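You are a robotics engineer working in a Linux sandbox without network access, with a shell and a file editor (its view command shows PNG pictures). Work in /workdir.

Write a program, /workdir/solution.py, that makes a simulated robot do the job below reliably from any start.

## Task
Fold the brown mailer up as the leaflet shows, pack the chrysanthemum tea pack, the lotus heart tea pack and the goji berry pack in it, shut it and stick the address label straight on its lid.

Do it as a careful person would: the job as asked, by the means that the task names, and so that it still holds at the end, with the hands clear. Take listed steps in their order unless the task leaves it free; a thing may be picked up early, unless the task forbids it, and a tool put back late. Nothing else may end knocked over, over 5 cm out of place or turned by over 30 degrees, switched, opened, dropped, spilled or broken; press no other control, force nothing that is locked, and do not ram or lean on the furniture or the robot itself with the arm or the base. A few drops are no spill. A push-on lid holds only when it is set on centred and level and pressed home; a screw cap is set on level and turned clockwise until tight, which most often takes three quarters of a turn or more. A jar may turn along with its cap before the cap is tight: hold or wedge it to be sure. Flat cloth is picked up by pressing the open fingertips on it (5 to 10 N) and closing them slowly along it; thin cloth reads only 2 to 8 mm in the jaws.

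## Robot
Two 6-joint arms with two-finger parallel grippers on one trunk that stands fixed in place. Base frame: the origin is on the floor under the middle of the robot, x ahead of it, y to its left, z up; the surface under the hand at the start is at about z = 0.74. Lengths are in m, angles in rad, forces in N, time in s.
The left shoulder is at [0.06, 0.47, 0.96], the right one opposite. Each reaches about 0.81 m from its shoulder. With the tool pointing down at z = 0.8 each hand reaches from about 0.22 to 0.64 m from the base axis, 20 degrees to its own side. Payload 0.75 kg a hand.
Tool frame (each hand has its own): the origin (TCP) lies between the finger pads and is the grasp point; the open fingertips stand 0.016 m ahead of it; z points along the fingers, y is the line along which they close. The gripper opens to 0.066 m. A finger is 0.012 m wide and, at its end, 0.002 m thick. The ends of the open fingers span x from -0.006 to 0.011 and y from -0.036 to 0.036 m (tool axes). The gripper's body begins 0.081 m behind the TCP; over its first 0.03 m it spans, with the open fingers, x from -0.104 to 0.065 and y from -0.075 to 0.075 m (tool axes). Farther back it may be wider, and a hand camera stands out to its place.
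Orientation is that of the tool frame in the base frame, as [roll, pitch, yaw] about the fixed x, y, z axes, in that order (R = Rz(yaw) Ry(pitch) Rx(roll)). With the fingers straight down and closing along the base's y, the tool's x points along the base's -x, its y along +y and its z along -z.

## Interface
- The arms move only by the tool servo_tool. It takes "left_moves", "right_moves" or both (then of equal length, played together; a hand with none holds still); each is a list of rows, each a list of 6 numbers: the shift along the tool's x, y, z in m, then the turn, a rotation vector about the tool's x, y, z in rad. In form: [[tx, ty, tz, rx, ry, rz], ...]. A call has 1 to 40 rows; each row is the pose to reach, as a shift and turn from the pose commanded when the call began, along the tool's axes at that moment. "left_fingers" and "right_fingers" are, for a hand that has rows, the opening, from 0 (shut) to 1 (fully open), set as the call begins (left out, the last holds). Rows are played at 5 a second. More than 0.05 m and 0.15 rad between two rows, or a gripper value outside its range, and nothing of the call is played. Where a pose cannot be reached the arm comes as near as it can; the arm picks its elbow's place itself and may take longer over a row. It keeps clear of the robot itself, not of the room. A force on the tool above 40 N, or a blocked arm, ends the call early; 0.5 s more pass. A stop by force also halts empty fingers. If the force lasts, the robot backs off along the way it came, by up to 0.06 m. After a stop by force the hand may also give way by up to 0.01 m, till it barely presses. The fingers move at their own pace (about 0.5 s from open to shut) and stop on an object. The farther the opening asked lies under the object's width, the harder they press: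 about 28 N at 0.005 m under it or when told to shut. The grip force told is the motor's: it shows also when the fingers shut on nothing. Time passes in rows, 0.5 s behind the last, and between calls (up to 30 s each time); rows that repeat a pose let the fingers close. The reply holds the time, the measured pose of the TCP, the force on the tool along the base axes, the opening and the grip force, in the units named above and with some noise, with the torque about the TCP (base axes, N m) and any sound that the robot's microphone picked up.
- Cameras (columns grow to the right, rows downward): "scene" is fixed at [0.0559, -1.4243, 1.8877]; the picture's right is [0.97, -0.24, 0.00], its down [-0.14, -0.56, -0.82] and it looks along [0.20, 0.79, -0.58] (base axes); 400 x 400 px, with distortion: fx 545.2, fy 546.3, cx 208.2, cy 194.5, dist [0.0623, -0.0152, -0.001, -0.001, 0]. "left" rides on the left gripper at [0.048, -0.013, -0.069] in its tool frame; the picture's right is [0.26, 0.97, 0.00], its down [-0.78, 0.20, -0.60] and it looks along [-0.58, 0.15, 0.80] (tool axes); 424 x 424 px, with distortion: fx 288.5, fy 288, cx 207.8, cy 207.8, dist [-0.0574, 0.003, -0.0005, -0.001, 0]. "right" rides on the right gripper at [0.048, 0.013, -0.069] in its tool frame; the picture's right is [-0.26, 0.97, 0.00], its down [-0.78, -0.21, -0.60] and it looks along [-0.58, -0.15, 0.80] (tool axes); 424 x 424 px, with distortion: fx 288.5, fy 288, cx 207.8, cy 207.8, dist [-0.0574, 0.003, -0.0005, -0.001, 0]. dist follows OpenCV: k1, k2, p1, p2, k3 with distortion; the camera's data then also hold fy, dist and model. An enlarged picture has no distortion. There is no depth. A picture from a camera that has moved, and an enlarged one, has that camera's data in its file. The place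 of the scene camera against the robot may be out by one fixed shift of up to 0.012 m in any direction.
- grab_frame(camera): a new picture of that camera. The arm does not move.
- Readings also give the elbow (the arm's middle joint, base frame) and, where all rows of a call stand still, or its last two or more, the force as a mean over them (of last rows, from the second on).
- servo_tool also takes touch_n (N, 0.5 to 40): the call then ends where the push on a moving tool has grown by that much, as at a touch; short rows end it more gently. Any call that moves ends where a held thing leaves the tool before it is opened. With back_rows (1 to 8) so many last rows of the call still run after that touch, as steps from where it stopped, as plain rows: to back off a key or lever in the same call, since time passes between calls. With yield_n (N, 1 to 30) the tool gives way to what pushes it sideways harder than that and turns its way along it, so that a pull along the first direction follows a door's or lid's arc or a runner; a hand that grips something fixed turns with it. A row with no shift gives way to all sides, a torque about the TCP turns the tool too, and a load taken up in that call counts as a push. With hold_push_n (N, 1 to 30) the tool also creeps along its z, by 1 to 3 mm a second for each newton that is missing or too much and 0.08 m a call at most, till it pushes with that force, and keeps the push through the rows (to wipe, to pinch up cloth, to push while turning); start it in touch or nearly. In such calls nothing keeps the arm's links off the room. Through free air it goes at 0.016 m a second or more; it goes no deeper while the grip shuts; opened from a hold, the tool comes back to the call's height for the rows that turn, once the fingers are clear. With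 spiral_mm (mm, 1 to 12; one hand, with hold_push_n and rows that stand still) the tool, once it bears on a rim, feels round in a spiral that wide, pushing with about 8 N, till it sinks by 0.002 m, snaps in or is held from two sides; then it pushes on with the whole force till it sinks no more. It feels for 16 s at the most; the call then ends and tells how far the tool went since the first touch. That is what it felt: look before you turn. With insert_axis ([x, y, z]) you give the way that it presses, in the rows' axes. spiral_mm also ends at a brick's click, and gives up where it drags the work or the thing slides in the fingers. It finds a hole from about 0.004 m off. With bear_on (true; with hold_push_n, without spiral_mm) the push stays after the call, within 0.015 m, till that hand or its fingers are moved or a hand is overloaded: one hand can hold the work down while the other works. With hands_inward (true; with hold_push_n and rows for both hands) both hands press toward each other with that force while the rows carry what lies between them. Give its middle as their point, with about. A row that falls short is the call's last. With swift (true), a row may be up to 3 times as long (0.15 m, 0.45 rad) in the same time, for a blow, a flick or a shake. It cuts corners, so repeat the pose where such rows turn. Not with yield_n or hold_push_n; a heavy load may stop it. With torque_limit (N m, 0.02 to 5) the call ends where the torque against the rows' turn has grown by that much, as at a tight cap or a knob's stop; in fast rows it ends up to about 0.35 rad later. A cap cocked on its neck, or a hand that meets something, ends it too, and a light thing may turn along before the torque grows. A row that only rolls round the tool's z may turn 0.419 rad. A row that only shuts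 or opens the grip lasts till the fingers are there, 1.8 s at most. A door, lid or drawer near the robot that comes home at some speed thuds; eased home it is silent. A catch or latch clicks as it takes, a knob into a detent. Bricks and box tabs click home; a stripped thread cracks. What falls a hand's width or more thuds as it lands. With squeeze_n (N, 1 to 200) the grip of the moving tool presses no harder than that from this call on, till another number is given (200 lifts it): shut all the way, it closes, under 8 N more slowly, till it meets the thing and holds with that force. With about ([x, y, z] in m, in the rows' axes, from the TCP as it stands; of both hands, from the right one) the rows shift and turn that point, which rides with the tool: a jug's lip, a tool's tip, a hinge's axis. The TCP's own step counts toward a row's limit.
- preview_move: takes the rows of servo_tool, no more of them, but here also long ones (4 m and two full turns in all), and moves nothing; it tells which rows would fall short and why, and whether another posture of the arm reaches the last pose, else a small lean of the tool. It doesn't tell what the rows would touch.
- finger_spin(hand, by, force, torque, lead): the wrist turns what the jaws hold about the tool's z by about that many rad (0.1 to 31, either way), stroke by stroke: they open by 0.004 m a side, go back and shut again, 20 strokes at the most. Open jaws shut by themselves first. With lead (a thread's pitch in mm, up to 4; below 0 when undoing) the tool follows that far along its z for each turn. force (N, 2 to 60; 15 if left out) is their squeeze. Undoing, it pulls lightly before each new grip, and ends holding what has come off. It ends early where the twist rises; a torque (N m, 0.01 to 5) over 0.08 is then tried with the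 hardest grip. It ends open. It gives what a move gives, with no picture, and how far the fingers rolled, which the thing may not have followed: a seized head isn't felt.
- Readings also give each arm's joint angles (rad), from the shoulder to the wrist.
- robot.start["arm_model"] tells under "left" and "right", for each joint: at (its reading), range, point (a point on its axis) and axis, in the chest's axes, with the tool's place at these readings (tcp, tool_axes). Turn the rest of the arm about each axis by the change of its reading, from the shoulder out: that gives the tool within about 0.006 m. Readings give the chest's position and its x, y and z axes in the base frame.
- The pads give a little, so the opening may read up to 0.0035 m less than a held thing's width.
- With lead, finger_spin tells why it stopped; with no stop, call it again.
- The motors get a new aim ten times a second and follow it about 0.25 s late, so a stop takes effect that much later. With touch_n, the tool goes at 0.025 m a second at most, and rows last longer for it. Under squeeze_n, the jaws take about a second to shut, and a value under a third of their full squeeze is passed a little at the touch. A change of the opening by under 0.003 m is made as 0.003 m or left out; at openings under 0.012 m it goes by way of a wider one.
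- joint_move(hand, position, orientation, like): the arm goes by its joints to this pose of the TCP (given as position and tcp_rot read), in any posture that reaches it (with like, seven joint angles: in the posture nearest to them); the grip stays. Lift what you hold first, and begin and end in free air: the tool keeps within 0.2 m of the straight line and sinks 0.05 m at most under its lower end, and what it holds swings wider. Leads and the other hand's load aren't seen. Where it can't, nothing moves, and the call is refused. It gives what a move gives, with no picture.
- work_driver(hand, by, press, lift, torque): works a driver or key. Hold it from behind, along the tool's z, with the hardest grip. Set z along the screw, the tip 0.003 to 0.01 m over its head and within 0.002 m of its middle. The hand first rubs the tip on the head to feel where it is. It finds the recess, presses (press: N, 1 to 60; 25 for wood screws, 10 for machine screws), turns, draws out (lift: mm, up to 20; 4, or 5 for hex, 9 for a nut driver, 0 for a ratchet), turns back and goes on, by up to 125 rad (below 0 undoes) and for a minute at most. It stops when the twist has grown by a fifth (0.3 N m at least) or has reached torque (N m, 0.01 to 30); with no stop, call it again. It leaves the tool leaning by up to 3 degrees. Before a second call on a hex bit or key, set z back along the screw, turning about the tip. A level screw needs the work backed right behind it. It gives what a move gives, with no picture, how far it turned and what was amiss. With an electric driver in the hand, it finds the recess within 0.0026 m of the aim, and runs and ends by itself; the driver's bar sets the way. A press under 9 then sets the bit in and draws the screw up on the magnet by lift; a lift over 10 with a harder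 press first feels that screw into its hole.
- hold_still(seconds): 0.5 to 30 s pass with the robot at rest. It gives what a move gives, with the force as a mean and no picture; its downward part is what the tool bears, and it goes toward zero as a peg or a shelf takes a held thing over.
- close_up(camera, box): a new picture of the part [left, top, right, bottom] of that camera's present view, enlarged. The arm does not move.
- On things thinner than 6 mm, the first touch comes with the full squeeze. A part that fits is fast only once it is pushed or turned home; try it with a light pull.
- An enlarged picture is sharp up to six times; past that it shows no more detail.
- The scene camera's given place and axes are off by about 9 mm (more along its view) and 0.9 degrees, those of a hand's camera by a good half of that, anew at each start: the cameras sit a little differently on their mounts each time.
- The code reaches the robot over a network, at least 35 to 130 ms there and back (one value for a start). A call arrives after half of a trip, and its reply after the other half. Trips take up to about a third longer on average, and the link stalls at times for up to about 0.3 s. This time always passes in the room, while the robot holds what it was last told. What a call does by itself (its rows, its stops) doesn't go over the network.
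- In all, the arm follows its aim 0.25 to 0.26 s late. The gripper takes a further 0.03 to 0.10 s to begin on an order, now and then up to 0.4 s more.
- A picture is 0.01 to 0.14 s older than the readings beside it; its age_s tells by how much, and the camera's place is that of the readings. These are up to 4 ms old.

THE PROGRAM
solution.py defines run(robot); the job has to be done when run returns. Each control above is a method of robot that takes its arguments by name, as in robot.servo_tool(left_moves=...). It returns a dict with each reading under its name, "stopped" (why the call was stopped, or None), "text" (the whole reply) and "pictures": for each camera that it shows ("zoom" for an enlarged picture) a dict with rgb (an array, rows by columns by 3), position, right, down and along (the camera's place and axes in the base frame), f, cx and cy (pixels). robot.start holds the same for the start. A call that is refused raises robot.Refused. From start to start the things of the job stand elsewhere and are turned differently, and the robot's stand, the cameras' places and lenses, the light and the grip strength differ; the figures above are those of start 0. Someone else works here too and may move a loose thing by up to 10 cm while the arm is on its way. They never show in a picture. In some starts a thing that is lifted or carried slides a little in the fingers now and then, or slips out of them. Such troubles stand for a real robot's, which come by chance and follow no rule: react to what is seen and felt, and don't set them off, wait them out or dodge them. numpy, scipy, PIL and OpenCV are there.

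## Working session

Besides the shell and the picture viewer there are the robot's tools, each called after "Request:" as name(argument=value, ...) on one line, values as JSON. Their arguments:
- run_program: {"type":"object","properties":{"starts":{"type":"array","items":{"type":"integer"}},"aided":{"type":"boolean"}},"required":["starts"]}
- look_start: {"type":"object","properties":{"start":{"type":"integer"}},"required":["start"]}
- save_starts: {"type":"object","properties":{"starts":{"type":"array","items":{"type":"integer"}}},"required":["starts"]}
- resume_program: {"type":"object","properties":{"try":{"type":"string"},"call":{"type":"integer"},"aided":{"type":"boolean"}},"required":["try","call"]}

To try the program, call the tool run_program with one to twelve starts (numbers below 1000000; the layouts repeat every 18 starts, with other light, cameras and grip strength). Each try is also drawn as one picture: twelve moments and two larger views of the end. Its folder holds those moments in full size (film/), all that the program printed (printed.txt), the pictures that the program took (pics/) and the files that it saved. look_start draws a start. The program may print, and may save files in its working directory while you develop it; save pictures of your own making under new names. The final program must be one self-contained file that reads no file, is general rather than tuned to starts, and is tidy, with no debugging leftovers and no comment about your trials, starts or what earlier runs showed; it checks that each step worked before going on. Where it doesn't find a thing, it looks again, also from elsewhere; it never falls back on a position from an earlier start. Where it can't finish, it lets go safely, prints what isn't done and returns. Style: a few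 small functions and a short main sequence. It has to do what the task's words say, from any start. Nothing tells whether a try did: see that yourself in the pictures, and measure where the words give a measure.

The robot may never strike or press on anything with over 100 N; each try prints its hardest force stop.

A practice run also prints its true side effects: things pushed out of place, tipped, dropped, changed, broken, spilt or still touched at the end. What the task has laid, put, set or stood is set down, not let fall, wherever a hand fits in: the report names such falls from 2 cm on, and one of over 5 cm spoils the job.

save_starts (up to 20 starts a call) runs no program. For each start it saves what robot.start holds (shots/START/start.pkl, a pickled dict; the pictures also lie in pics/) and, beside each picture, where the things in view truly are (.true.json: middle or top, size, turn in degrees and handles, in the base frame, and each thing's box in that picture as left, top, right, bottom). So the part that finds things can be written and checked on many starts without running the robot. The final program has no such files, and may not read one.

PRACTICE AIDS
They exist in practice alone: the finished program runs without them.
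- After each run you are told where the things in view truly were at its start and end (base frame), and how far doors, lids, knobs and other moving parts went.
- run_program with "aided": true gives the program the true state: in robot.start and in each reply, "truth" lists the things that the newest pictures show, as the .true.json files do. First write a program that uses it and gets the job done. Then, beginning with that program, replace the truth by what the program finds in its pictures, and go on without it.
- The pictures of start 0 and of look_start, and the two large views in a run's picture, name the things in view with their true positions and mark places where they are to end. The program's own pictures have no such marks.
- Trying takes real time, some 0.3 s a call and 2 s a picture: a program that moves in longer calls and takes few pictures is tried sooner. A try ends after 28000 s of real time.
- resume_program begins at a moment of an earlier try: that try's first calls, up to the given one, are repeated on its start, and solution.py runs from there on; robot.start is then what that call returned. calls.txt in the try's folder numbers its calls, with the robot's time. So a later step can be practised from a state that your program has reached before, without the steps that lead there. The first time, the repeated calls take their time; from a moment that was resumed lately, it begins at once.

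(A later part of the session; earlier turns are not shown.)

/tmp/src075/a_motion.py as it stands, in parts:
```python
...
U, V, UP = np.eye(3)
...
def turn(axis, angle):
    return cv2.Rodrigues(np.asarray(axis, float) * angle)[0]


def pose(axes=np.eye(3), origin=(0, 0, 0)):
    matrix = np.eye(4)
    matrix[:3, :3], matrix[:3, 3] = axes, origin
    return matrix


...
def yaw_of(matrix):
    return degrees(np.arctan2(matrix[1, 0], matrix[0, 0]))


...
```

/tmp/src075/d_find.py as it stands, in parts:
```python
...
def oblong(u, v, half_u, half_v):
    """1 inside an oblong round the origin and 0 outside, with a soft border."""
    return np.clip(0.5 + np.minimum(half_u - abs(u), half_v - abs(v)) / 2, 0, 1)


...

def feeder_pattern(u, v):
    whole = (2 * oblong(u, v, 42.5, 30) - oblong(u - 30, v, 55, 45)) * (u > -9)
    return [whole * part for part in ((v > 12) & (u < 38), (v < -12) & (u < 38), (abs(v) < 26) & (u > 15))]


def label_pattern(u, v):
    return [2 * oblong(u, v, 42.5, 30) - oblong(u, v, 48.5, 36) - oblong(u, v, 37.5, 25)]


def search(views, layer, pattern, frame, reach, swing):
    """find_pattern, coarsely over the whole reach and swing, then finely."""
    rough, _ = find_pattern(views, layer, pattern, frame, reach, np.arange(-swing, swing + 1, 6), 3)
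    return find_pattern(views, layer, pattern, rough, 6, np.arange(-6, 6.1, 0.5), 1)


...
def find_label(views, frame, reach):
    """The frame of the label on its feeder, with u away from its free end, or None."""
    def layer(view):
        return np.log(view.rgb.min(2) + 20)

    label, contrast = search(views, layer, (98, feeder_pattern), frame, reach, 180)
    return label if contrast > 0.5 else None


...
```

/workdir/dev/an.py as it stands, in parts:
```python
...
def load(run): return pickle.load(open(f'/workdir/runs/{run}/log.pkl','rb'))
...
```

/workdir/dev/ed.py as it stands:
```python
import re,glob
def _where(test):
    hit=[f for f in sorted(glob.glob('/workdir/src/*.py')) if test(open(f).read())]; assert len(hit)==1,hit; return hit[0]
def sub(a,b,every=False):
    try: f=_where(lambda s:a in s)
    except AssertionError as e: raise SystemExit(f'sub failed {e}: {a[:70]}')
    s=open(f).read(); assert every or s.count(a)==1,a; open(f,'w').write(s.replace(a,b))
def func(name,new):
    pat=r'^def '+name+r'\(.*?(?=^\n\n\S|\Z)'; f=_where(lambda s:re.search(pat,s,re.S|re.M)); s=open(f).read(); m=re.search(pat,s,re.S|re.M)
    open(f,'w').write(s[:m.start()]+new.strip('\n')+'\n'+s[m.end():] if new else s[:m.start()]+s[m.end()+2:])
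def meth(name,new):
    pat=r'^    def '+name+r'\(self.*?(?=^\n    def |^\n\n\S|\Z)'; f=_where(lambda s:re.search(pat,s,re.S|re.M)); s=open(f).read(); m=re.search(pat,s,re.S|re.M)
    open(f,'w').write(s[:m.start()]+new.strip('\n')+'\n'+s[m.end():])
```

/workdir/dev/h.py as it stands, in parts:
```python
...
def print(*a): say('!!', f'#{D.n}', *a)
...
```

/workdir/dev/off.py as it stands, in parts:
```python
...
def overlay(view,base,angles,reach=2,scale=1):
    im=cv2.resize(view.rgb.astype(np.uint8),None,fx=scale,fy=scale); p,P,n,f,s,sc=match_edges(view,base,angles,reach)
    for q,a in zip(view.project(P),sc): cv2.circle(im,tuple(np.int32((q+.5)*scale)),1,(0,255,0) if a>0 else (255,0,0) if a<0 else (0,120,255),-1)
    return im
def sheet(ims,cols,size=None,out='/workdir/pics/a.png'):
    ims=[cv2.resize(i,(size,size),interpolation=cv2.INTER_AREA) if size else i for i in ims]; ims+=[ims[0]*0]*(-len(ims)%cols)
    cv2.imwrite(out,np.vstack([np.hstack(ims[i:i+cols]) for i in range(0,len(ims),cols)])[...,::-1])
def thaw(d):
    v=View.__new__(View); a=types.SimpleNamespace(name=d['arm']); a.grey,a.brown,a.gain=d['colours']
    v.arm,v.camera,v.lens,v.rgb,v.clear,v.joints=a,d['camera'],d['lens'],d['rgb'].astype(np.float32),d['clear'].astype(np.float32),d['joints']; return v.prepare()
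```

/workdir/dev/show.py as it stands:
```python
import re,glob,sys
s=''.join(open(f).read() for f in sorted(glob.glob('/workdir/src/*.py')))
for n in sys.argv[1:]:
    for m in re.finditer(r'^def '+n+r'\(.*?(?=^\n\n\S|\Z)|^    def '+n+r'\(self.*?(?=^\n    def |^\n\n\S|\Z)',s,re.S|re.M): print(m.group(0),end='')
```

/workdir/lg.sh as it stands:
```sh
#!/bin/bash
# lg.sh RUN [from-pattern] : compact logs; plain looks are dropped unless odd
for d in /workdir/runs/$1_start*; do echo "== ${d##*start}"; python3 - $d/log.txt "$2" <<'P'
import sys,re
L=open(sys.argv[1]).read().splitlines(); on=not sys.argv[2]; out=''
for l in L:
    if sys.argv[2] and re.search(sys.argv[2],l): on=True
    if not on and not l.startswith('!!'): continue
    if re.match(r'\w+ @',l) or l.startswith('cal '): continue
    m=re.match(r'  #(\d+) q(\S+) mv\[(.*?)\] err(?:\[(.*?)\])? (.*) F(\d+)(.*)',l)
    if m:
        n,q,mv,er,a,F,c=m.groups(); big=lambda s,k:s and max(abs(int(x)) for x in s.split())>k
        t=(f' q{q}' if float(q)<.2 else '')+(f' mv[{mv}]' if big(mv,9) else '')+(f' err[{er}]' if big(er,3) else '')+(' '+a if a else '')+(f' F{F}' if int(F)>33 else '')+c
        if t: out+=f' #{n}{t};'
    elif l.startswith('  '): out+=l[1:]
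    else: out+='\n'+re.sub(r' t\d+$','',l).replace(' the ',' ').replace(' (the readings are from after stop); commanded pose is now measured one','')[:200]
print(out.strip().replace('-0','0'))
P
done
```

```bash
cd /workdir; cat > /tmp/t.py <<'E'
import sys; sys.path.insert(0,'dev')
from off import *
from multiprocessing import Pool
cv2.setNumThreads(1)
def mk(w):
    def pat(u,v):
        whole=(2*oblong(u,v,42.5,30)-oblong(u,v,42.5+w,30+w)-oblong(u,v,42.5-w,30-w))*(u>-9)
        return [whole*part for part in ((v>12)&(u<38),(v<-12)&(u<38),(abs(v)<26)&(u>15))]
    return pat
P={'old':(98,feeder_pattern),'n6':(62,mk(6)),'n4':(62,mk(4))}
def job(p):
    d=pickle.load(open(p,'rb')); vs=[thaw(v) for v in d['views']]
    if d['args'][1]>100: return None
    t=d['truth']['address label']; T=d['fix']@pose(turn(UP,radians(t['yaw']+90)),t['centre'])
    out=[]
    lay=lambda view: np.log(view.rgb.min(2)+20)
    for k,pat in P.items():
        lab,c=search(vs,lay,pat,*d['args'],180); e=inv(T)@lab
        out.append((c,1000*e[0,3],1000*e[1,3],yaw_of(e)))
    return p,out
fs=sorted(glob.glob('runs/07[3-6]*/find_label_*.pkl'))
with Pool(2) as pool: R=[r for r in pool.map(job,fs) if r]
A=np.array([r[1] for r in R]); print(len(R))
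for i,k in enumerate(P):
    a=A[:,i]; ok=(abs(a[:,1:3])<15).all(1)&(abs(a[:,3])<12)
    print(k,'ok',ok.sum(),'true c',np.percentile(a[ok,0],[0,5,50]),'false',np.sort(a[~ok,0]),'err mean',a[ok,1:].mean(0),'sd',a[ok,1:].std(0),'max',abs(a[ok,1:]).max(0))
R=pickle.load(open('/tmp/R.pkl','rb'))
for r in sorted(R,key=lambda r:-r[1][1][1])[:6]: print(r[0],r[1][1])
E
time python3 /tmp/t.py; grep -ho 'label c[0-9.]* seen.*' runs/07[4-6]*/log.txt | sort | awk '{print $2}' | uniq -c | tr '\n' ' '
```

```text
101
old ok 89 true c [0.93 0.94 1.06] false [0.42 0.43 0.43 0.44 0.44 0.45 0.46 0.46 0.47 0.47 0.47 0.47] err mean [-1.31 -0.62 -0.47] sd [2.27 0.98 0.9 ] max [5.18 2.84 2.84]
n6 ok 89 true c [0.91 0.96 1.05] false [0.18 0.19 0.2  0.21 0.21 0.21 0.28 0.28 0.29 0.29 0.3  0.31] err mean [-0.96 -0.66  0.02] sd [2.13 0.96 0.63] max [5.18 2.84 1.7 ]
n4 ok 89 true c [0.9  0.94 1.04] false [0.14 0.14 0.15 0.15 0.15 0.16 0.22 0.22 0.23 0.23 0.24 0.25] err mean [-0.99 -0.72 -0.01] sd [2.12 0.95 0.66] max [5.18 2.84 1.68]
runs/076_start205/find_label_0601.pkl (0.7584753632545471, 0.5859008431434631, np.float64(4.605709085599198), np.float64(0.36483162385937373))
runs/076_start205/find_label_0657.pkl (0.7435497641563416, 0.5483717322349548, np.float64(4.605709085599198), np.float64(0.36483162385937373))
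runs/076_start205/find_label_0629.pkl (0.7430216670036316, 0.5391898155212402, np.float64(4.605709085599198), np.float64(0.36483162385937373))
runs/076_start108/find_label_0657.pkl (0.9867547154426575, 0.4923243522644043, np.float64(1.7049067683377703), np.float64(0.8820767585294015))
runs/076_start108/find_label_0629.pkl (0.9790107607841492, 0.47672367095947266, np.float64(1.7049067683377703), np.float64(0.8820767585294015))
runs/076_start108/find_label_0601.pkl (0.9771849513053894, 0.4747684895992279, np.float64(1.7049067683377703), np.float64(0.3820767585294015))
      1 c0.18       1 c0.19       1 c0.22       1 c0.24       1 c0.25       1 c0.26       4 c0.34       1 c0.35       1 c0.36       2 c0.37       3 c0.38       1 c0.39       2 c0.40       3 c0.41       2 c0.43       3 c0.44       2 c0.45       1 c0.46       2 c0.47       2 c0.48       1 c0.50       1 c0.51       1 c0.52       1 c0.60       1 c0.69       4 c0.72       3 c0.73       1 c0.74       1 c0.75       2 c0.76       3 c0.77       1 c0.78       2 c0.80       3 c0.83       4 c0.84       4 c0.85       1 c0.86       4 c0.87       1 c0.88       4 c0.89       3 c0.90       4 c0.91       1 c0.92       2 c0.93       2 c0.94       2 c0.95       3 c0.96       1 c0.97       1 c0.99       3 c1.02       1 c1.03       1 c1.09 
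real	1m54.151s
user	3m38.118s
sys	0m1.125s
```

```bash
cd /workdir; grep 'label c0.[123]' runs/07[4-6]*/log.txt | cut -c1-150; cat > /tmp/e.py <<'E'
from ed import *
func('feeder_pattern','''def feeder_pattern(u, v):
    """The three sides of the label that show against the dark feeder."""
    rim = label_pattern(u, v)[0] * (u > -9)
    return [rim * side for side in ((v > 12) & (u < 38), (v < -12) & (u < 38), (abs(v) < 26) & (u > 15))]
''')
sub("(98, feeder_pattern)","(62, feeder_pattern)")
E
PYTHONPATH=$PYTHONPATH:dev python3 /tmp/e.py; grep -n -A8 'def feeder_pattern' src/d_find.py
```

```text
runs/074_start19/log.txt:  #749 label c0.38 seen [-3 -1 2] true [-3 -1 1]z66
runs/074_start22/log.txt:  #691 label c0.37 seen [-5 -1 -2] true [-4 -1 -1]z66
runs/074_start24/log.txt:  #701 label c0.38 seen [-7 0 -1] true [-5 2 -1]z66
runs/074_start25/log.txt:  #664 label c0.38 seen [0 -4 2] true [-1 -3 -0]z66
runs/074_start26/log.txt:  #652 label c0.36 seen [0 -4 1] true [1 -4 -1]z66
runs/075_start109/log.txt:  #762 label c0.35 seen [-4 3 -2] true [-3 3 -1]z66
runs/075_start111/log.txt:  #638 label c0.37 seen [-2 -1 2] true [-1 -2 2]z66
runs/075_start119/log.txt:  #674 label c0.34 seen [-2 2 0] true [-2 1 0]z66
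runs/075_start124/log.txt:  #677 label c0.39 seen [-2 2 -0] true [-2 2 -0]z66
runs/075_start125/log.txt:  #634 label c0.34 seen [-2 2 0] true [-2 2 0]z66
runs/076_start108/log.txt:  #623 label c0.19 seen [-27 -26 -19] true [-29 -389 -13]z75
runs/076_start108/log.txt:  #651 label c0.18 seen [-28 -26 -21] true [-29 -389 -13]z75
runs/076_start108/log.txt:  #679 label c0.22 seen [-8 12 -30] true [-29 -389 -13]z75
runs/076_start202/log.txt:  #642 label c0.34 seen [-4 -2 0] true [-3 -1 1]z66
runs/076_start205/log.txt:  #623 label c0.26 seen [-14 16 -26] true [22 -316 -15]z75
runs/076_start205/log.txt:  #651 label c0.25 seen [-13 15 -27] true [22 -316 -15]z75
runs/076_start205/log.txt:  #679 label c0.24 seen [-14 14 -28] true [22 -316 -15]z75
runs/076_start207/log.txt:  #676 label c0.34 seen [-1 3 -2] true [-1 2 -0]z66
68:def feeder_pattern(u, v):
69-    """The three sides of the label that show against the dark feeder."""
70-    rim = label_pattern(u, v)[0] * (u > -9)
71-    return [rim * side for side in ((v > 12) & (u < 38), (v < -12) & (u < 38), (abs(v) < 26) & (u > 15))]
72-
73-
74-def label_pattern(u, v):
75-    return [2 * oblong(u, v, 42.5, 30) - oblong(u, v, 48.5, 36) - oblong(u, v, 37.5, 25)]
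76-
```

```bash
cd /workdir; ./lg.sh 076 | grep -v '^\.*[a-z ]*@[0-9]*$' | cut -c1-260 | awk 'length>0' | grep -E '^==|q0\.[01]|F[3-9][0-9]|mv\[|err\[|!!|slip' | cut -c1-240
```

```text
== 108
.fold tuck flap @543 sight q0.18 1.4 #574 tuck=55/54;
!! #616 stick label on: label was not found #623 label c0.19 seen [-27 -26 -19] true [-29 -389 -13]z75
!! #644 stick label on: label was not found #651 label c0.18 seen [-28 -26 -21] true [-29 -389 -13]z75
!! #672 stick label on: label was not found #679 label c0.22 seen [-8 12 -30] true [-29 -389 -13]z75
!! #681 Stopped: could not stick label on. Not done: stick label on.
== 114
.draw mailer into place @316 #325 err[3 4 0];
.fold right wing @452 #470 err[1 5 0] RW=67; #482 err[1 5 0] RW=73; #494 err[1 5 0] RW=93;
.pack chrysanthemum pack @500 #518 err[2 5 0]; sight q0.36 -4.8 inbox {'chry': -25} true chry[2 -26 180]z11
.pack lotus heart pack @525 #550 err[1 5 0]; sight q0.35 -4.6 inbox {'chry': -50, 'lotu': 49} true chry[5 -50 -178]z11 lotu[2 49 176]z11
.pack goji berry pack @557 #574 err[2 5 0]; sight q0.35 -4.6 inbox {'chry': -52, 'lotu': 53, 'goji': 1} true chry[6 -52 -177]z11 lotu[2 53 174]z11 goji[1 0 -1]z11
.fold tuck flap @585 sight q0.10 0.0 #617 tuck=55/55;
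.shut lid @618 #638 mv[-11 1 5] lid=91 tuck=86;
== 122
.fold tuck flap @551 sight q0.06 0.0 #573 tuck=55/54;
== 123
.fold tuck flap @544 sight q0.19 0.7 #569 tuck=55/54;
.shut lid @570 #590 mv[-10 2 5] lid=90 tuck=86;
== 124
.fold tuck flap @550 sight q0.16 0.2 #576 tuck=54/54;
== 200
.pack goji berry pack @503 #520 err[1 4 0]; sight q0.35 0.2 inbox {'chry': -51, 'lotu': 52, 'goji': 1} true chry[8 -51 -177]z11 lotu[1 54 -4]z11 goji[2 2 0]z11
.shut lid @555 #574 mv[-17 2 8] lid=90 tuck=85;
== 201
.fold tuck flap @535 sight q0.18 0.0 #560 tuck=55/55;
== 202
== 203
.fold tuck flap @546 sight q0.16 -1.1 #568 tuck=55/54;
== 205
.pack chrysanthemum pack @458 #477 err[1 -4 0]; sight q0.33 2.5 inbox {'chry': -32} true chry[2 -33 179]z11
.fold tuck flap @549 sight q0.16 0.5 #574 tuck=55/55;
!! #616 stick label on: label was not found #623 label c0.26 seen [-14 16 -26] true [22 -316 -15]z75
!! #644 stick label on: label was not found #651 label c0.25 seen [-13 15 -27] true [22 -316 -15]z75
!! #672 stick label on: label was not found #679 label c0.24 seen [-14 14 -28] true [22 -316 -15]z75
!! #681 Stopped: could not stick label on. Not done: stick label on.
== 207
.fold back wall @145 #164 mv[11 0 3] front=74/84; #180 front=73/84 LFE=-3/-12; #189 front=72/84; #209 back=88 lid=-1;
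.pack chrysanthemum pack @481 #501 err[0 5 0]; sight q0.08 0.0 inbox {'chry': -33} true chry[0 -26 0]z11
.pack lotus heart pack @508 #531 err[0 6 0]; sight q0.10 0.0 inbox {'chry': -51, 'lotu': 52} true chry[2 -44 3]z11 lotu[1 59 -1]z11
.pack goji berry pack @538 #559 err[0 5 0]; sight q0.08 0.0 inbox {'chry': -53, 'lotu': 53, 'goji': 0} true chry[2 -46 4]z11 lotu[1 60 -2]z11 goji[2 6 1]z11
.fold tuck flap @570 sight q0.16 0.7 #593 tuck=56/56;
.shut lid @594 #614 mv[-12 2 5] lid=91 tuck=85;
== 209
.fold tuck flap @552 sight q0.18 1.7 #575 tuck=56/54;
```

```bash
cd /workdir; sed -n '/fold_wings/,/pack_teas/p' runs/076_start114/log.txt | cut -c1-200; python3 dev/show.py fold_wings fold_wing sight look park views; awk '$1>=452 && $1<=496' runs/076_start114/trace.txt | cut -c1-200
```

```text
fold_wings @430 t709
.fold the left wing @430 t709
  #437 q0.28 mv[-0 -4 -1] err[0 -0 -1]  F21
  #449 q0.27 mv[0 1 0] err[0 1 -0] LW=93 F19
.fold the right wing @452 t754
  #458 q0.27 mv[2 -1 0] err[2 1 0]  F20
  #470 q0.27 mv[-1 4 -0] err[1 5 -0] RW=67 F20
  #482 q0.28 mv[-0 -0 -0] err[1 5 -0] RW=73 F19
  #494 q0.27 mv[0 -0 0] err[1 5 -0] RW=93 F19
pack_teas @497 t854
def fold_wings(box):
    for arm in box.rig.arms:
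        def fold(attempt):
            hold_down(box, arm.other, [-15, 8, 3], -0.15, 0.12, -90, 22)
            fold_wing(box, arm, 159 + 4 * attempt)

        wing = f'{arm.name} wing'
        achieve(box, f'fold the {wing}', fold, lambda: creases_within(box, {wing: (range(0, 115, 5), 87, 115)}, arm))
        box.know({wing: box[wing]}, 2)
        leave(box, arm.other)
def fold_wing(box, arm, top):
    """Wraps the wing round with the outer finger, from the side, and creases it between the jaws."""
    lid = box.place @ folded(box.angles)['lid']

    def finger(angle, length, z, opening=FULL_OPENING):
        place = spot({'left wing': angle}, 'left wing', 179, 87 + length, z)
        return tool_at(lid, place * [1, arm.side, 1], [-0.3, -arm.side, 0], -U, TIP - arm.side * (opening / 2 + 1) / 1000 * V)

    arm.fly(finger(-10, 140, -10), opening=FULL_OPENING)
    arm.go(finger(-10, 80, -20), finger(-10, 32, -12))
    arm.go(*[finger(*key) for key in ((0, 32, -4), (30, 36, 0), (60, 42, 2), (90, 42, 2), (120, 42, 0))], step=0.01)
    for angle, opening in ((135, 42), (top, 22 + (157 - top) * 0.7)):
        arm.go(*[finger(angle, 42, -2, opening)] * 3, step=0.01, opening=opening)
    box.rig.wait(4)
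    arm.go(*[finger(130, 42, -2)] * 2, finger(100, 40, -2), finger(60, 44, -4), finger(25, 110, -10), opening=FULL_OPENING)
    def sight(self, arm):
        """Corrects the place from a hand's own close view, in which the errors of that arm's joints cancel."""
        self.rig.wait(0.5)
        quality, place, _ = self.fit([View(arm).prepare()], [self.place], {})
        if quality > 0.1 and norm(place[:3, 3] - self.place[:3, 3]) < 0.007:
            self.place = place
    def look(self, *arms, guesses={}):
        """Brings the place and the angles up to date. guesses holds likely angles for creases that were worked on."""
        arms = arms or self.rig.arms
        self.park(*arms)
        views = self.views(arms, bool(guesses))
        quality, place, angles = self.fit(views, [self.place], guesses)
        if quality < 0.12:
            views += self.views(arms, not guesses)
            steps = np.arange(-0.1, 0.11, 0.02)
            places = [self.place @ pose(turn(UP, yaw), [x, y, 0]) for x in steps for y in steps for yaw in steps * 5]
            likely = {name: (angles[0], angles[-1]) for name, angles in list(guesses.items())[:1]}
            quality, place, angles = self.fit(views, [self.fit(views, places, likely)[1]], guesses)
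        if quality < 0.08:
            raise Trouble('the mailer is not to be made out')
        self.place, self.angles = place, angles
        return place
    def park(self, *arms):
        """Flies the hands, or both, to where they are clear of the mailer and their cameras see it."""
        goals = {arm: [arm.at(self.squared(), [-100, 170, 200], -0.2, 0.25, 135)] for arm in arms or self.rig.arms}
        self.rig.fly(goals, opening=FULL_OPENING, squeeze_n=200)
    def views(self, arms, second):
        """Pictures from the parked hands, and if wanted from a second place beside the mailer."""
        views = []
        if second:
            self.rig.fly({arm: [arm.at(self.squared(), [5, 250, 160], 0, 0, 80)] for arm in arms})
            views += [View(arm).prepare() for arm in arms]
            self.park(*arms)
        return views + [View(arm).prepare() for arm in arms]
453 fly_in<hold_down l[-29 9 114] F[-2 6 0] w0 box[-0 -2 0]
454 touch_down<hold_down l[-17 8 15] F[-2 1 2] w0 box[-0 -2 0]
455 touch_down<hold_down l[-17 8 3] F[-1 1 6] w0 box[-0 -2 0]
456 bear<touch_down l[-17 8 2] F[ 0 -1 20] w0 box[-0 -2 0]
457 park<look r[-100 -171 200] F[1 4 0] w66 box[-0 -2 0]
459 fold_wing<fold r[ 127 -224 120] F[-5 -1 3] w66 box[-2 -1 -0]
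460 fold_wing<fold r[ 111 -118 120] F[-5 -3 3] w66 box[-2 -1 -0]
461 fold_wing<fold r[ 57 -69 120] F[-5 -5 1] w66 box[-2 -1 -0] RW=130 lid=1
462 fold_wing<fold r[ 48 -59 121] F[-1 -2 1] w42 box[-2 -1 -0] RW=136 lid=-2
463 fold_wing<fold r[ 51 -50 119] F[-4 -5 2] w20 box[-2 -1 -0] RW=158
464 wait<fold_wing l[-18 9 2] F[-2 0 19] w0 box[-2 -1 -0]
465 fold_wing<fold r[ 58 -191 123] F[ 4 2 -4] w66 box[-2 -1 -0] RW=70
466 park<look r[-102 -170 198] F[ 0 1 -3] w66 box[-2 -1 -0]
467 views<look r[ 2 -251 159] F[-3 -3 0] w66 box[-2 -1 -0]
469 park<views r[-104 -170 199] F[ 2 5 -1] w66 box[-2 -1 -0]
471 fold_wing<fold r[ 130 -223 117] F[-4 -2 2] w66 box[-1 -5 0]
472 fold_wing<fold r[ 113 -115 120] F[-4 -3 1] w66 box[-1 -5 0]
473 fold_wing<fold r[ 57 -67 122] F[-5 -5 1] w66 box[-1 -5 0] RW=131 lid=1
474 fold_wing<fold r[ 50 -58 121] F[-1 -1 0] w42 box[-1 -5 0] RW=140 lid=-2
475 fold_wing<fold r[ 54 -46 122] F[-4 -6 2] w19 box[-1 -5 0] RW=164
476 wait<fold_wing l[-17 5 2] F[-1 0 17] w0 box[-1 -5 0]
477 fold_wing<fold r[ 59 -190 124] F[ 4 3 -3] w66 box[-1 -5 0] RW=76
478 park<look r[-102 -169 200] F[ 1 0 -3] w66 box[-1 -5 0]
479 views<look r[ 4 -249 160] F[-4 -5 -1] w66 box[-1 -5 0]
481 park<views r[-100 -170 202] F[2 6 1] w66 box[-1 -5 0]
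483 fold_wing<fold r[ 129 -222 118] F[-4 -1 1] w66 box[-1 -5 0]
484 fold_wing<fold r[ 110 -118 119] F[-4 -3 1] w66 box[-1 -5 0]
485 fold_wing<fold r[ 57 -68 121] F[-3 -5 2] w66 box[-1 -5 0] RW=129
486 fold_wing<fold r[ 50 -59 120] F[ 0 -1 0] w42 box[-1 -5 0] RW=139 lid=-2
487 fold_wing<fold r[ 55 -47 121] F[-3 -6 2] w15 box[-1 -5 0] RW=166
488 wait<fold_wing l[-17 5 2] F[-2 0 18] w0 box[-1 -5 0]
489 fold_wing<fold r[ 59 -190 123] F[ 5 3 -3] w66 box[-1 -5 0]
490 park<look r[-101 -170 201] F[ 0 -1 -3] w66 box[-1 -5 0]
491 views<look r[ 4 -251 160] F[-4 -4 -1] w66 box[-1 -5 0]
493 park<views r[ -99 -170 201] F[2 6 1] w66 box[-1 -5 0]
495 rise<leave l[-15 4 104] F[-1 1 -4] w0 box[-1 -3 0] RW=99
496 park<leave l[-99 169 201] F[ 3 -5 0] w66 box[-1 -3 0]
```

```bash
cd /workdir; for d in runs/076_start*; do echo -n "${d##*start}: "; grep -E 'fold_wing<fold' $d/trace.txt | grep -oE '[LR]W=[0-9]+' | tr '\n' ' '; grep -E 'fold the .* wing' -A3 $d/log.txt | grep -oE '[LR]W=[0-9/]+' | tr '\n' ' '; echo; done; sed -n '455,470p' runs/076_start114/calls.txt | cut -c1-150; ls runs/076_start114/pics | sed -n '1,400p' | grep png | tr '\n' ' ' | cut -c1-3000; cat src/b_model.py
```

```text
108: LW=128 LW=135 LW=158 RW=123 RW=132 RW=157 LW=92 RW=89 
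114: LW=127 LW=133 LW=159 RW=130 RW=136 RW=158 RW=70 RW=131 RW=140 RW=164 RW=76 RW=129 RW=139 RW=166 LW=93 RW=67 RW=73 
122: LW=128 LW=135 LW=158 RW=0 RW=129 RW=133 RW=160 LW=92 RW=90 
123: LW=127 LW=133 LW=160 RW=128 RW=135 RW=160 LW=94 RW=91 
124: LW=127 LW=133 LW=158 RW=128 RW=134 RW=158 LW=93 RW=91 
200: LW=127 LW=133 LW=158 LW=90 RW=128 RW=133 RW=158 RW=92 LW=90 RW=90 
201: LW=126 LW=133 LW=158 RW=126 RW=134 RW=157 LW=92 RW=90 
202: LW=126 LW=132 LW=159 RW=124 RW=131 RW=156 RW=91 LW=92 RW=89 
203: LW=126 LW=133 LW=157 RW=127 RW=133 RW=156 LW=91 RW=89 
205: LW=126 LW=132 LW=158 RW=120 RW=129 RW=157 LW=93 RW=89 
207: LW=128 LW=134 LW=158 RW=130 RW=136 RW=158 RW=92 LW=92 RW=90 
209: LW=126 LW=132 LW=157 RW=125 RW=132 RW=156 LW=92 RW=90 
455 761.8 s servo_tool
456 762.7 s servo_tool
457 763.5 s servo_tool
458 763.5 s grab_frame
459 767.3 s servo_tool
460 768.9 s servo_tool
461 772.1 s servo_tool
462 773.4 s servo_tool
463 775.3 s servo_tool
464 779.8 s hold_still
465 782.2 s servo_tool
466 785.8 s servo_tool
467 788.2 s servo_tool
468 788.3 s grab_frame
469 790.7 s servo_tool
470 790.8 s grab_frame
000_left.png 000_right.png 000_scene.png 006_left.png 007_right.png 010_left.png 011_right.png 015_left.png 016_right.png 019_left.png 020_right.png 024_left.png 025_right.png 029_left.png 030_right.png 036_left.png 039_left.png 045_right.png 048_right.png 052_right.png 056_left.png 057_right.png 074_left.png 075_right.png 082_left.png 098_left.png 101_left.png 117_left.png 119_left.png 146_right.png 149_right.png 167_right.png 169_right.png 175_left.png 176_right.png 192_left.png 193_right.png 202_right.png 220_left.png 221_right.png 223_left.png 224_right.png 227_left.png 228_right.png 245_left.png 246_right.png 257_left.png 272_left.png 274_left.png 290_left.png 292_left.png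 305_left.png 308_left.png 319_left.png 322_left.png 342_left.png 344_left.png 366_right.png 369_right.png 384_right.png 387_right.png 403_right.png 405_right.png 417_right.png 420_right.png 431_right.png 433_right.png 458_right.png 460_right.png 474_right.png 488_left.png 498_left.png 500_left.png 510_right.png 520_right.png 522_right.png 533_right.png 535_right.png 546_right.png 548_right.png 557_left.png 561_left.png 573_right.png 574_left.png 577_left.png 578_left.png 583_left.png 587_left.png 605_right.png 606_left.png 610_left.png 611_left.png 616_left.png 619_left.png 630_right.png 631_left.png 634_left.png 635_left.png 640_left.png 641_right.png 646_right.png 662_left.png 672_left.png 674_left.png 692_left.png 693_right.png 695_left.png 696_right.png 700_right.png 703_right.png 706_right.png 722_left.png 725_left.png 762_left.png 763_right.png 


# ---------------------------------------------------------------- the mailer's shape

def mailer_panels():
    """For each panel of the flat blank: its parent, a point of its crease, the way out from it, and its outline."""
    def mirrored(half):
        return half + [(u, -v) for u, v in half[::-1]]

    panels = {
        'base': (None, None, None, mirrored([(-59, 98.2), (59, 98.2)])),
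        'front': ('base', (-59, 0), (-1, 0), mirrored([(-113, 0.1), (-115, 6.5), (-119, 10), (-124, 11), (-124, 95), (-59, 95)])),
        'back': ('base', (59, 0), (1, 0), mirrored([(59, 95), (124, 95)])),
        'lid': ('back', (124, 0), (1, 0), mirrored([(124, 87), (238.7, 87)])),
        'tuck': ('lid', (238.7, 0), (1, 0), mirrored([(238.7, 82.5), (275, 82.5), (282.3, 81), (290.4, 75.8), (295, 69), (297.3, 60)])),
    }
    ear = [(62.6, 95), (62.6, 146), (66.5, 150), (106, 150), (120.3, 124.3), (122, 95)]
    wing = [(126.5, 87), (128.2, 96.5), (131.7, 105), (138, 114), (148, 124.3), (162, 135), (174.6, 142.8), (211.7, 142.8), (232, 87)]
    for side, name in ((1, 'left'), (-1, 'right')):
        for panel, parent, crease, outline in (
                ('front ear', 'front', 95, [(-u, v) for u, v in ear[::-1]]),
                ('back ear', 'back', 95, ear),
                ('wing', 'lid', 87, wing),
                ('outer', 'base', 98.2, [(-60.4, 98.2), (-60.4, 163.4), (60.4, 163.4), (60.4, 98.2)]),
                ('top', f'{name} outer', 163.4, [(-56.4, 163.4), (-56.1, 170.2), (56.1, 170.2), (56.4, 163.4)]),
                ('inner', f'{name} top', 170.2, [(-56.1, 170.2), (-53.3, 233.5), (53.3, 233.5), (56.1, 170.2)])):
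            panels[f'{name} {panel}'] = (parent, (0, side * crease), (0, side), [(u, side * v) for u, v in outline[::side]])
    return panels


PANELS = mailer_panels()
NAMES = list(PANELS)
CARD = 0.003


def crease_line(name):
    """A point (m) and the axis of a panel's crease in the flat blank."""
    _, point, out, _ = PANELS[name]
    return np.array([point[0] / 1000, point[1] / 1000, CARD / 2]), np.array([out[1], -out[0], 0.])


def folded(angles):
    """For each panel, the transform from the flat blank to its place at these crease angles."""
    frames = {'base': np.eye(4)}
    for name in NAMES[1:]:
        point, axis = crease_line(name)
        axes = turn(axis, radians(angles.get(name, 0)))
        frames[name] = frames[PANELS[name][0]] @ pose(axes, point - axes @ point)
    return frames


def spot(angles, panel, u, v, z=0):
    """Where a point of the flat blank lies when it is folded to these angles."""
    return apply(folded(angles)[panel], np.array([u, v, z]) / 1000) * 1000


def carries(name, panel):
    """Whether the panel moves when the crease of that name is folded."""
    return panel is not None and (panel == name or carries(name, PANELS[panel][0]))


def panel_map():
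    """The number of the panel at each mm of the flat blank, which lies round the middle of this picture."""
    picture = np.full((640, 640), -1, np.int16)
    for i, name in enumerate(NAMES):
        cv2.fillPoly(picture, [np.int32((np.array(PANELS[name][3]) + 320) * 8)], i, shift=3)
    return picture


PANEL_MAP = panel_map()


def panel_at(points):
    cells = np.clip(np.nan_to_num(points[..., :2]) * 1000 + 320.5, 0, 639).astype(int)
    return PANEL_MAP[cells[..., 1], cells[..., 0]]


def outline_points(outline, spacing):
    """Evenly spaced points (m) on a clockwise outline (mm), and the way out at each."""
    points, outward = [], []
    corners = np.c_[np.array(outline, float), np.zeros(len(outline))]
    for start, end in zip(corners, np.roll(corners, -1, 0)):
        count = int(round(norm(end - start) / spacing))
        points += [(start + (end - start) * (i + 0.5) / count) / 1000 for i in range(count)]
        outward += [np.cross(UP, unit(end - start))] * count
    return np.array(points), np.array(outward)


def mailer_edges():
    """Points on the panels' edges, the way out, the panel, and the panel whose crease it is (0 at a cut edge)."""
    edges = []
    for i, name in enumerate(NAMES):
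        points, outward = outline_points(PANELS[name][3], 5)
        for point, out, beyond in zip(points, outward, panel_at(points + 0.002 * outward)):
            joined = beyond >= 0 and (PANELS[NAMES[beyond]][0] == name or PANELS[name][0] == NAMES[beyond])
            edges.append((point, out, i, max(i, beyond) if joined else 0))
    return [np.array(column) for column in zip(*edges)]


EDGE_POINT, EDGE_OUT, EDGE_PANEL, EDGE_CREASE = mailer_edges()
CARRIES = np.array([[carries(name, panel) for name in NAMES[1:]] for panel in NAMES])
```

```bash
cd /workdir; cat src/c_track.py; grep -E '^  #|^cal|sight' runs/076_start207/log.txt | cut -c1-120 | tail -32
```

```text
# ---------------------------------------------------------------- pictures

def sample(picture, pixels):
    pixels = pixels.astype(np.float32)
    return cv2.remap(picture, pixels[..., 0], pixels[..., 1], cv2.INTER_LINEAR, borderMode=cv2.BORDER_CONSTANT)


def blur(picture, sigma):
    return cv2.GaussianBlur(picture, (0, 0), sigma)


def hand_parts(opening):
    """Corners (m, tool frame) of convex pieces that make up a hand: the two fingers first."""
    def corners(*ranges):
        return np.array(list(itertools.product(*ranges))) / 1000

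    half = opening / 2
    fingers = [np.vstack([corners((-2, 8), (k * half, k * (half + 2)), (15.5,)),
                          corners((-23, 19), (k * (half + 5), k * (half + 27)), (-42,))]) for k in (1, -1)]
    return fingers + [corners((-28, 25), (-75, 75), (-111, -60)), corners((-40, 35), (-38, 38), (-215, -111)),
                      corners((-104, -28), (-24, 24), (-135, -85)), corners((25, 66), (-28, 28), (-95, -66))]


class View:
    """A hand camera's picture without distortion, the camera's pose, and where the hands don't hide the scene."""

    def __init__(self, arm):
        shot = arm.rig.call('grab_frame', camera=arm.name)['pictures'][arm.name]
        self.arm, self.joints = arm, arm.joints()
        self.camera = arm.actual() @ arm.mount
        self.lens = np.array([[shot['f'], 0, shot['cx']], [0, shot.get('fy', shot['f']), shot['cy']], [0, 0, 1]])
        self.rgb = cv2.undistort(shot['rgb'], self.lens, np.array(shot.get('dist', [0.] * 5))).astype(np.float32)
        self.layers = None
        clear = np.zeros(self.rgb.shape[:2], np.float32)
        clear[2:-2, 2:-2] = 1
        for hand, count in ((arm, 2), (arm.other, None)):
            for part in hand_parts(hand.opening())[:count]:
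                pixels = self.project(apply(hand.actual(), part))
                if abs(pixels).max() < 5000:
                    cv2.fillConvexPoly(clear, cv2.convexHull(np.int32(pixels)), 0)
        self.clear = cv2.erode(clear, np.ones((5, 5)))

    def project(self, points):
        """Pixels of points in the base frame; those behind the camera come far outside the picture."""
        local = apply(inv(self.camera), points) @ self.lens.T
        return np.where(local[..., 2:] > 0.02, local[..., :2] / np.maximum(local[..., 2:], 0.02), -1e4)

    def balanced(self):
        """Red, green and blue with the camera's colour cast and gain taken out."""
        return np.moveaxis(np.minimum(blur(self.rgb, 0.6) / self.arm.grey, 255), 2, 0) * self.arm.gain

    def prepare(self):
        """Sets the layers: how brown a pixel is (grey 0, card 1), its log brightness, and whether it tells anything."""
        red, green, blue = self.balanced()
        brown = (red - blue) / ((blur(red, 2.5) + 12) * self.arm.brown)
        self.layers = np.dstack([np.clip(brown, -0.2, 1.4), np.log(green + 15), self.clear]).astype(np.float32)
        return self

    def slopes(self, points, normals):
        """How far each point's picture moves along its normal (px) for a shift of the point (m, base axes)."""
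        local = apply(inv(self.camera), points)
        scaled = normals * np.diag(self.lens)[:2] / local[:, 2:]
        return np.c_[scaled, -(scaled * local[:, :2]).sum(1) / local[:, 2]] @ self.camera[:3, :3].T

    def camera_slopes(self, points, slopes):
        """The same for a twist of the camera."""
        return -np.c_[slopes @ self.camera[:3, :3], np.cross(points - self.camera[:3, 3], slopes) @ self.camera[:3, :3]]


def learn_colours(arm, views):
    """Learns how the grey table and the brown card look to an arm's camera."""
    pixels = np.concatenate([view.rgb[view.clear > 0][::7] for view in views])
    pixels = pixels[(pixels.max(1) > 45) & (pixels.max(1) < 250)] + 5
    coolness = pixels[:, 2] / pixels[:, 0]
    card, grey = np.percentile(coolness, [8, 85])
    for _ in range(8):
        cool = coolness > (card + grey) / 2
        card, grey = np.median(coolness[~cool]), np.median(coolness[cool])
    cast = np.median(pixels[cool] / pixels[cool, :1], axis=0)
    arm.grey, arm.brown, arm.gain = cast / cast.max(), 1 - card / grey, 190 / np.median(pixels[~cool, 0])


def seen_edges(view, frames, angles):
    """The mailer's edge points in view: panel, place, pixel, normal in the picture, and whether card lies behind."""
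    eye = view.camera[:3, 3]
    backward = inv(frames)
    eyes = backward[:, :3, :3] @ eye + backward[:, :3, 3]
    sight = eyes[EDGE_PANEL] - EDGE_POINT
    inside_seen = sight[:, 2] > CARD / 2
    bent = np.array([0] + [abs(angles.get(name, 0)) for name in NAMES[1:]])[EDGE_CREASE] > 30
    keep = (EDGE_CREASE == 0) | (bent & ~inside_seen)
    local = EDGE_POINT + CARD * np.outer(inside_seen != ((sight * EDGE_OUT).sum(1) > 0), UP)
    panel, local, out = EDGE_PANEL[keep], local[keep], EDGE_OUT[keep]
    axes = frames[panel, :3, :3]
    points = np.einsum('nij,nj->ni', axes, local) + frames[panel, :3, 3]
    out, along = np.einsum('nij,nj->ni', axes, out), np.einsum('nij,nj->ni', axes, np.cross(out, UP))
    across = np.cross(along, points - eye)
    across *= np.sign((across * out).sum(1, keepdims=True)) / norm(across, axis=1, keepdims=True)
    pixels = view.project(points)
    tangents = view.project(points + 0.001 * along) - pixels
    normals = tangents[:, ::-1] * [1, -1] / (norm(tangents, axis=1, keepdims=True) + 1e-9)
    normals *= np.sign(((view.project(points + 0.001 * across) - pixels) * normals).sum(1, keepdims=True))
    rays = (points + 0.003 * across - eye) @ backward[:, :3, :3].transpose(0, 2, 1)
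    share = (CARD / 2 - eyes[:, 2:]) / (rays[..., 2] + 1e-12)
    hit = (panel_at(eyes[:, None] + share[..., None] * rays) == np.arange(len(NAMES))[:, None]) & (share > 0)
    depth = (CARD / 2 - backward[:, 2, :3] @ points.T - backward[:, 2, 3:]) * np.sign(eyes[:, 2:])
    backed, keep = hit.any(0), (pixels > 0).all(1) & (pixels < len(view.rgb)).all(1) & ~(hit & (depth > 0.0017)).any(0)
    points += axes[:, :, 2] * (backed * (CARD / 2 - local[:, 2]))[:, None]
    return panel[keep], points[keep], view.project(points[keep]), normals[keep], backed[keep]


def match_edges(view, base, angles, reach):
    """Looks up to reach px across each edge. Gives panels, places, normals, offsets, strengths and scores."""
    frames = base @ np.array(list(folded(angles).values()))
    panel, points, pixels, normals, backed = seen_edges(view, frames, angles)
    if not len(panel):
        return panel, points, normals, np.zeros(0), np.zeros(0), np.zeros(0)
    offsets = np.arange(-np.ceil(reach) - 4, np.ceil(reach) + 4.1)
    brown, light, clear = np.moveaxis(sample(view.layers, pixels[:, None] + normals[:, None] * offsets[:, None]), 2, 0)
    within, beyond = brown[:, :-6], brown[:, 6:]
    drop = (brown[:, 2:-4] - brown[:, 4:-2]) * np.clip(2.2 - 3 * beyond, 0, 1) / 0.25
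    step = abs(light[:, 2:-4] - light[:, 4:-2]) * np.clip(3 * beyond - 0.6, 0, 1) / 0.2
    response = np.maximum(np.where(backed[:, None], step, drop), 0) * np.clip(3 * within - 0.6, 0, 1) * clear[:, 3:-3]
    offsets = offsets[3:-3]
    rating = response / (response + 0.5) * np.exp(-0.5 * (offsets / reach) ** 2)
    rows, best = np.arange(len(panel)), rating[:, 1:-1].argmax(1) + 1
    before, peak, after = (response[rows, best + k] for k in (-1, 0, 1))
    found = offsets[best] + np.clip(0.5 * (before - after) / np.minimum(before - 2 * peak + after, -1e-3), -1, 1)
    middle = len(offsets) // 2
    telling = (clear[:, middle + 3] > 0.5) & (light[:, [middle, middle + 6]].max(1) > np.log(42))
    strength = rating[rows, best] * np.where(backed, 0.6, 1) * telling
    return panel, points, normals, found, strength, strength - np.where(backed, 0.2, 0.35) * telling


def rate_fit(views, base, angles, reach):
    return np.concatenate([match_edges(view, base, angles, reach)[-1] for view in views])


def refine_fit(views, base, angles, spread, camera_spread, reaches):
    """Fits the mailer's place, its creases and the cameras' poses to the edges in the views.

    spread and camera_spread tell how far each may be off: x, y, yaw and the creases; a twist for each camera.
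    Gives the place, the angles and the information matrix; the views' cameras are corrected in place.
    """
    spread = np.r_[spread, np.tile(camera_spread, len(views))]
    total, own = np.zeros(len(spread)), len(NAMES) + 2
    for reach in reaches:
        frames, slopes, offsets, strengths = folded(angles), [], [], []
        lines = [(base[:3, 3], UP)] + [(apply(base @ frames[name], point), (base @ frames[name])[:3, :3] @ axis)
                                       for name in NAMES[1:] for point, axis in [crease_line(name)]]
        centres, axes = np.array(lines).transpose(1, 0, 2)
        for i, view in enumerate(views):
            panel, points, normals, found, strength, _ = match_edges(view, base, angles, reach)
            shift, rows = view.slopes(points, normals), np.zeros((len(panel), len(spread)))
            rows[:, :2] = shift[:, :2]
            rows[:, 2:own] = (np.cross(axes, points[:, None] - centres) * shift[:, None]).sum(2)
            rows[:, 3:own] *= CARRIES[panel]
            rows[:, own + 6 * i:own + 6 * i + 6] = view.camera_slopes(points, shift)
            slopes.append(rows), offsets.append(found), strengths.append(strength)
        slopes, offsets, strengths = np.vstack(slopes), np.concatenate(offsets), np.concatenate(strengths)
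        change = np.zeros(len(spread))
        for width in (reach / 1.5, reach / 3, reach / 3):
            weights = strengths ** 2 / (1 + ((offsets - slopes @ change) / width) ** 2) ** 2
            information = slopes.T @ (slopes * weights[:, None]) + np.diag(spread ** -2.)
            change = np.linalg.solve(information, slopes.T @ (weights * offsets) - total / spread ** 2)
        total += change
        base = shifted(base, [*change[:2], 0]) @ pose(turn(UP, change[2]))
        angles = {name: angles.get(name, 0) + more for name, more in zip(NAMES[1:], degrees(change[3:own]))}
        for view, twist in zip(views, change[own:].reshape(-1, 6)):
            view.camera = view.camera @ from_twist(twist)
    return base, angles, information


class Mailer:
    """What is known of the mailer: its place and the angles of its creases."""

    def __init__(self, rig, place):
        self.rig, self.place, self.angles = rig, place, dict.fromkeys(NAMES[1:], 0.)
        self.play = dict.fromkeys(NAMES[1:], 0.5)

    def __getitem__(self, name):
        return self.angles[name]

    def know(self, angles, play):
        """Takes these angles as given, and notes by how many degrees they may change from one look to the next."""
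        self.angles.update(angles)
        self.play.update(dict.fromkeys(angles, play))

    def squared(self):
        return on_table(*self.place[:2, 3])

    def park(self, *arms):
        """Flies the hands, or both, to where they are clear of the mailer and their cameras see it."""
        goals = {arm: [arm.at(self.squared(), [-100, 170, 200], -0.2, 0.25, 135)] for arm in arms or self.rig.arms}
        self.rig.fly(goals, opening=FULL_OPENING, squeeze_n=200)

    def fly_in(self, arm, goal, opening):
        """Flies a hand to a pose by way of its parking place, where it has room to turn."""
        parked = arm.at(self.squared(), [-100, 170, 200], 0, 0, 0)
        arm.fly(shifted(goal, apply(parked, TIP) - apply(goal, TIP)), goal, opening=opening)

    def views(self, arms, second):
        """Pictures from the parked hands, and if wanted from a second place beside the mailer."""
        views = []
        if second:
            self.rig.fly({arm: [arm.at(self.squared(), [5, 250, 160], 0, 0, 80)] for arm in arms})
            views += [View(arm).prepare() for arm in arms]
            self.park(*arms)
        return views + [View(arm).prepare() for arm in arms]

    def fit(self, views, places, guesses):
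        """The best fit from all these places and guessed angles: how well it fits, the place and the angles."""
        def refined(views, start, reaches):
            views = [copy.copy(view) for view in views]
            place, angles, _ = refine_fit(views, *start, spread, [0.001] * 3 + [0.004] * 3, reaches)
            scores = rate_fit(views, place, angles, 2)
            return scores.sum(), scores.sum() / max(50, np.count_nonzero(scores)), place, angles, views

        starts = [(place, {**self.angles, **dict(zip(guesses, angles))})
                  for place in places for angles in itertools.product(*guesses.values())]
        starts.sort(key=lambda start: -rate_fit(views, *start, 6).sum())
        spread = np.r_[0.01, 0.01, 0.1, radians([8 if name in guesses else self.play[name] for name in NAMES[1:]])]
        _, quality, place, angles, views = max((refined(views, start, [9, 7, 5, 4, 3, 2, 2]) for start in starts[:10]), key=lambda fit: fit[0])
        for name, likely in guesses.items():
            trials = [{**angles, name: angle} for angle in np.r_[angles[name], min(likely):max(likely):2]]
            angles = max(trials, key=lambda trial: rate_fit(views, place, trial, 2).sum())
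        return refined(views, (place, angles), [2, 2])[1:4] if guesses else (quality, place, angles)

    def sight(self, arm):
        """Corrects the place from a hand's own close view, in which the errors of that arm's joints cancel."""
        self.rig.wait(0.5)
        quality, place, _ = self.fit([View(arm).prepare()], [self.place], {})
        if quality > 0.1 and norm(place[:3, 3] - self.place[:3, 3]) < 0.007:
            self.place = place

    def look(self, *arms, guesses={}):
        """Brings the place and the angles up to date. guesses holds likely angles for creases that were worked on."""
        arms = arms or self.rig.arms
        self.park(*arms)
        views = self.views(arms, bool(guesses))
        quality, place, angles = self.fit(views, [self.place], guesses)
        if quality < 0.12:
            views += self.views(arms, not guesses)
            steps = np.arange(-0.1, 0.11, 0.02)
            places = [self.place @ pose(turn(UP, yaw), [x, y, 0]) for x in steps for y in steps for yaw in steps * 5]
            likely = {name: (angles[0], angles[-1]) for name, angles in list(guesses.items())[:1]}
            quality, place, angles = self.fit(views, [self.fit(views, places, likely)[1]], guesses)
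        if quality < 0.08:
            raise Trouble('the mailer is not to be made out')
        self.place, self.angles = place, angles
        return place
  #233 q0.31 mv[-0 2 0] err[-0 1 -0]  F18
  #241 q0.34 mv[2 -1 -0] err[-0 1 -1]  F15
  #256 q0.37 mv[0 0 0] err[0 1 -1] LFE=89/89 F15
  #273 q0.35 mv[-0 0 0] err[0 1 -1] back=75/74 LBE=87/87 F15
  #287 q0.34 mv[3 -5 -2] err[0 -0 -0] back=75/74 LO=45 F14
  #300 q0.37 mv[-1 0 0] err[1 0 -0] back=89/88 F12
  #320 q0.31 mv[-1 1 1] err[0 -0 -0] LFE=82/90 LO=88 F22
  #342 q0.31 mv[3 2 -0] err[-0 2 -1]  F24
  #345 q0.33 mv[-1 -2 -0] err[0 2 -1]  F13
  #361 q0.33 mv[1 1 1] err[0 1 -1] RFE=88/90 F15
  #378 q0.33 mv[0 1 -0] err[0 1 -1] back=90/89 RBE=93 F16
  #392 q0.32 mv[1 -0 2] err[0 1 -0] back=90/89 RO=47 F15
  #415 q0.26 mv[1 0 -0] err[2 1 -0] RO=87 F20
  #428 q0.27 mv[-2 -2 -1] err[1 1 -1]  F26
  #442 q0.28 mv[1 -2 -0] err[1 -0 -0]  F26
  #454 q0.30 mv[-0 -0 0] err[1 -0 0] LW=92 F25
  #463 q0.26 mv[-1 -1 0] err[0 1 0]  F21
  #475 q0.28 mv[-1 2 0] err[-1 3 1] RW=90 F21
  #501 q0.26 mv[1 2 -0] err[-0 5 0]  F6
  sight q0.08 0.0
  #531 q0.24 mv[-0 -1 -0] err[-0 6 0]  F6
  sight q0.10 0.0
  #559 q0.23 mv[0 -0 -0] err[0 5 0]  F8
  sight q0.08 0.0
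  #569 q0.25 mv[1 -4 -0] err[1 1 0]  F6
  sight q0.16 -0.7
  #581 q0.25 mv[1 -2 -0] err[0 -1 0]  F23
  #593 q0.28 mv[1 0 -0] err[1 0 -0] tuck=56/56 F23
  #614 q0.30 mv[-12 2 5] err[2 0 -1] lid=91 tuck=85 F22
  #638 label c0.83 seen [3 5 -4] true [3 5 -2]z110
  #641 label c0.86 seen [-1 -0 -0] true [0 -0 3]z99
  #676 label c0.34 seen [-1 3 -2] true [-1 2 -0]z66
```

```bash
cd /workdir; cat > /tmp/t.py <<'E'
import sys; sys.path.insert(0,'dev')
from off import *
ims=[]
for s in (207,114):
  for p in sorted(glob.glob(f'runs/076_start{s}/sight_*.pkl')):
    d=pickle.load(open(p,'rb')); v=thaw(d['views'][0])
    print(p, v.arm.name)
    ims.append(overlay(v,d['fit'][0],d['fit'][1]))
sheet(ims,4,380)
E
python3 /tmp/t.py
```

```text
runs/076_start207/sight_0505.pkl left
runs/076_start207/sight_0535.pkl left
runs/076_start207/sight_0563.pkl left
runs/076_start207/sight_0574.pkl right
runs/076_start114/sight_0522.pkl left
runs/076_start114/sight_0554.pkl left
runs/076_start114/sight_0578.pkl left
runs/076_start114/sight_0589.pkl right
```

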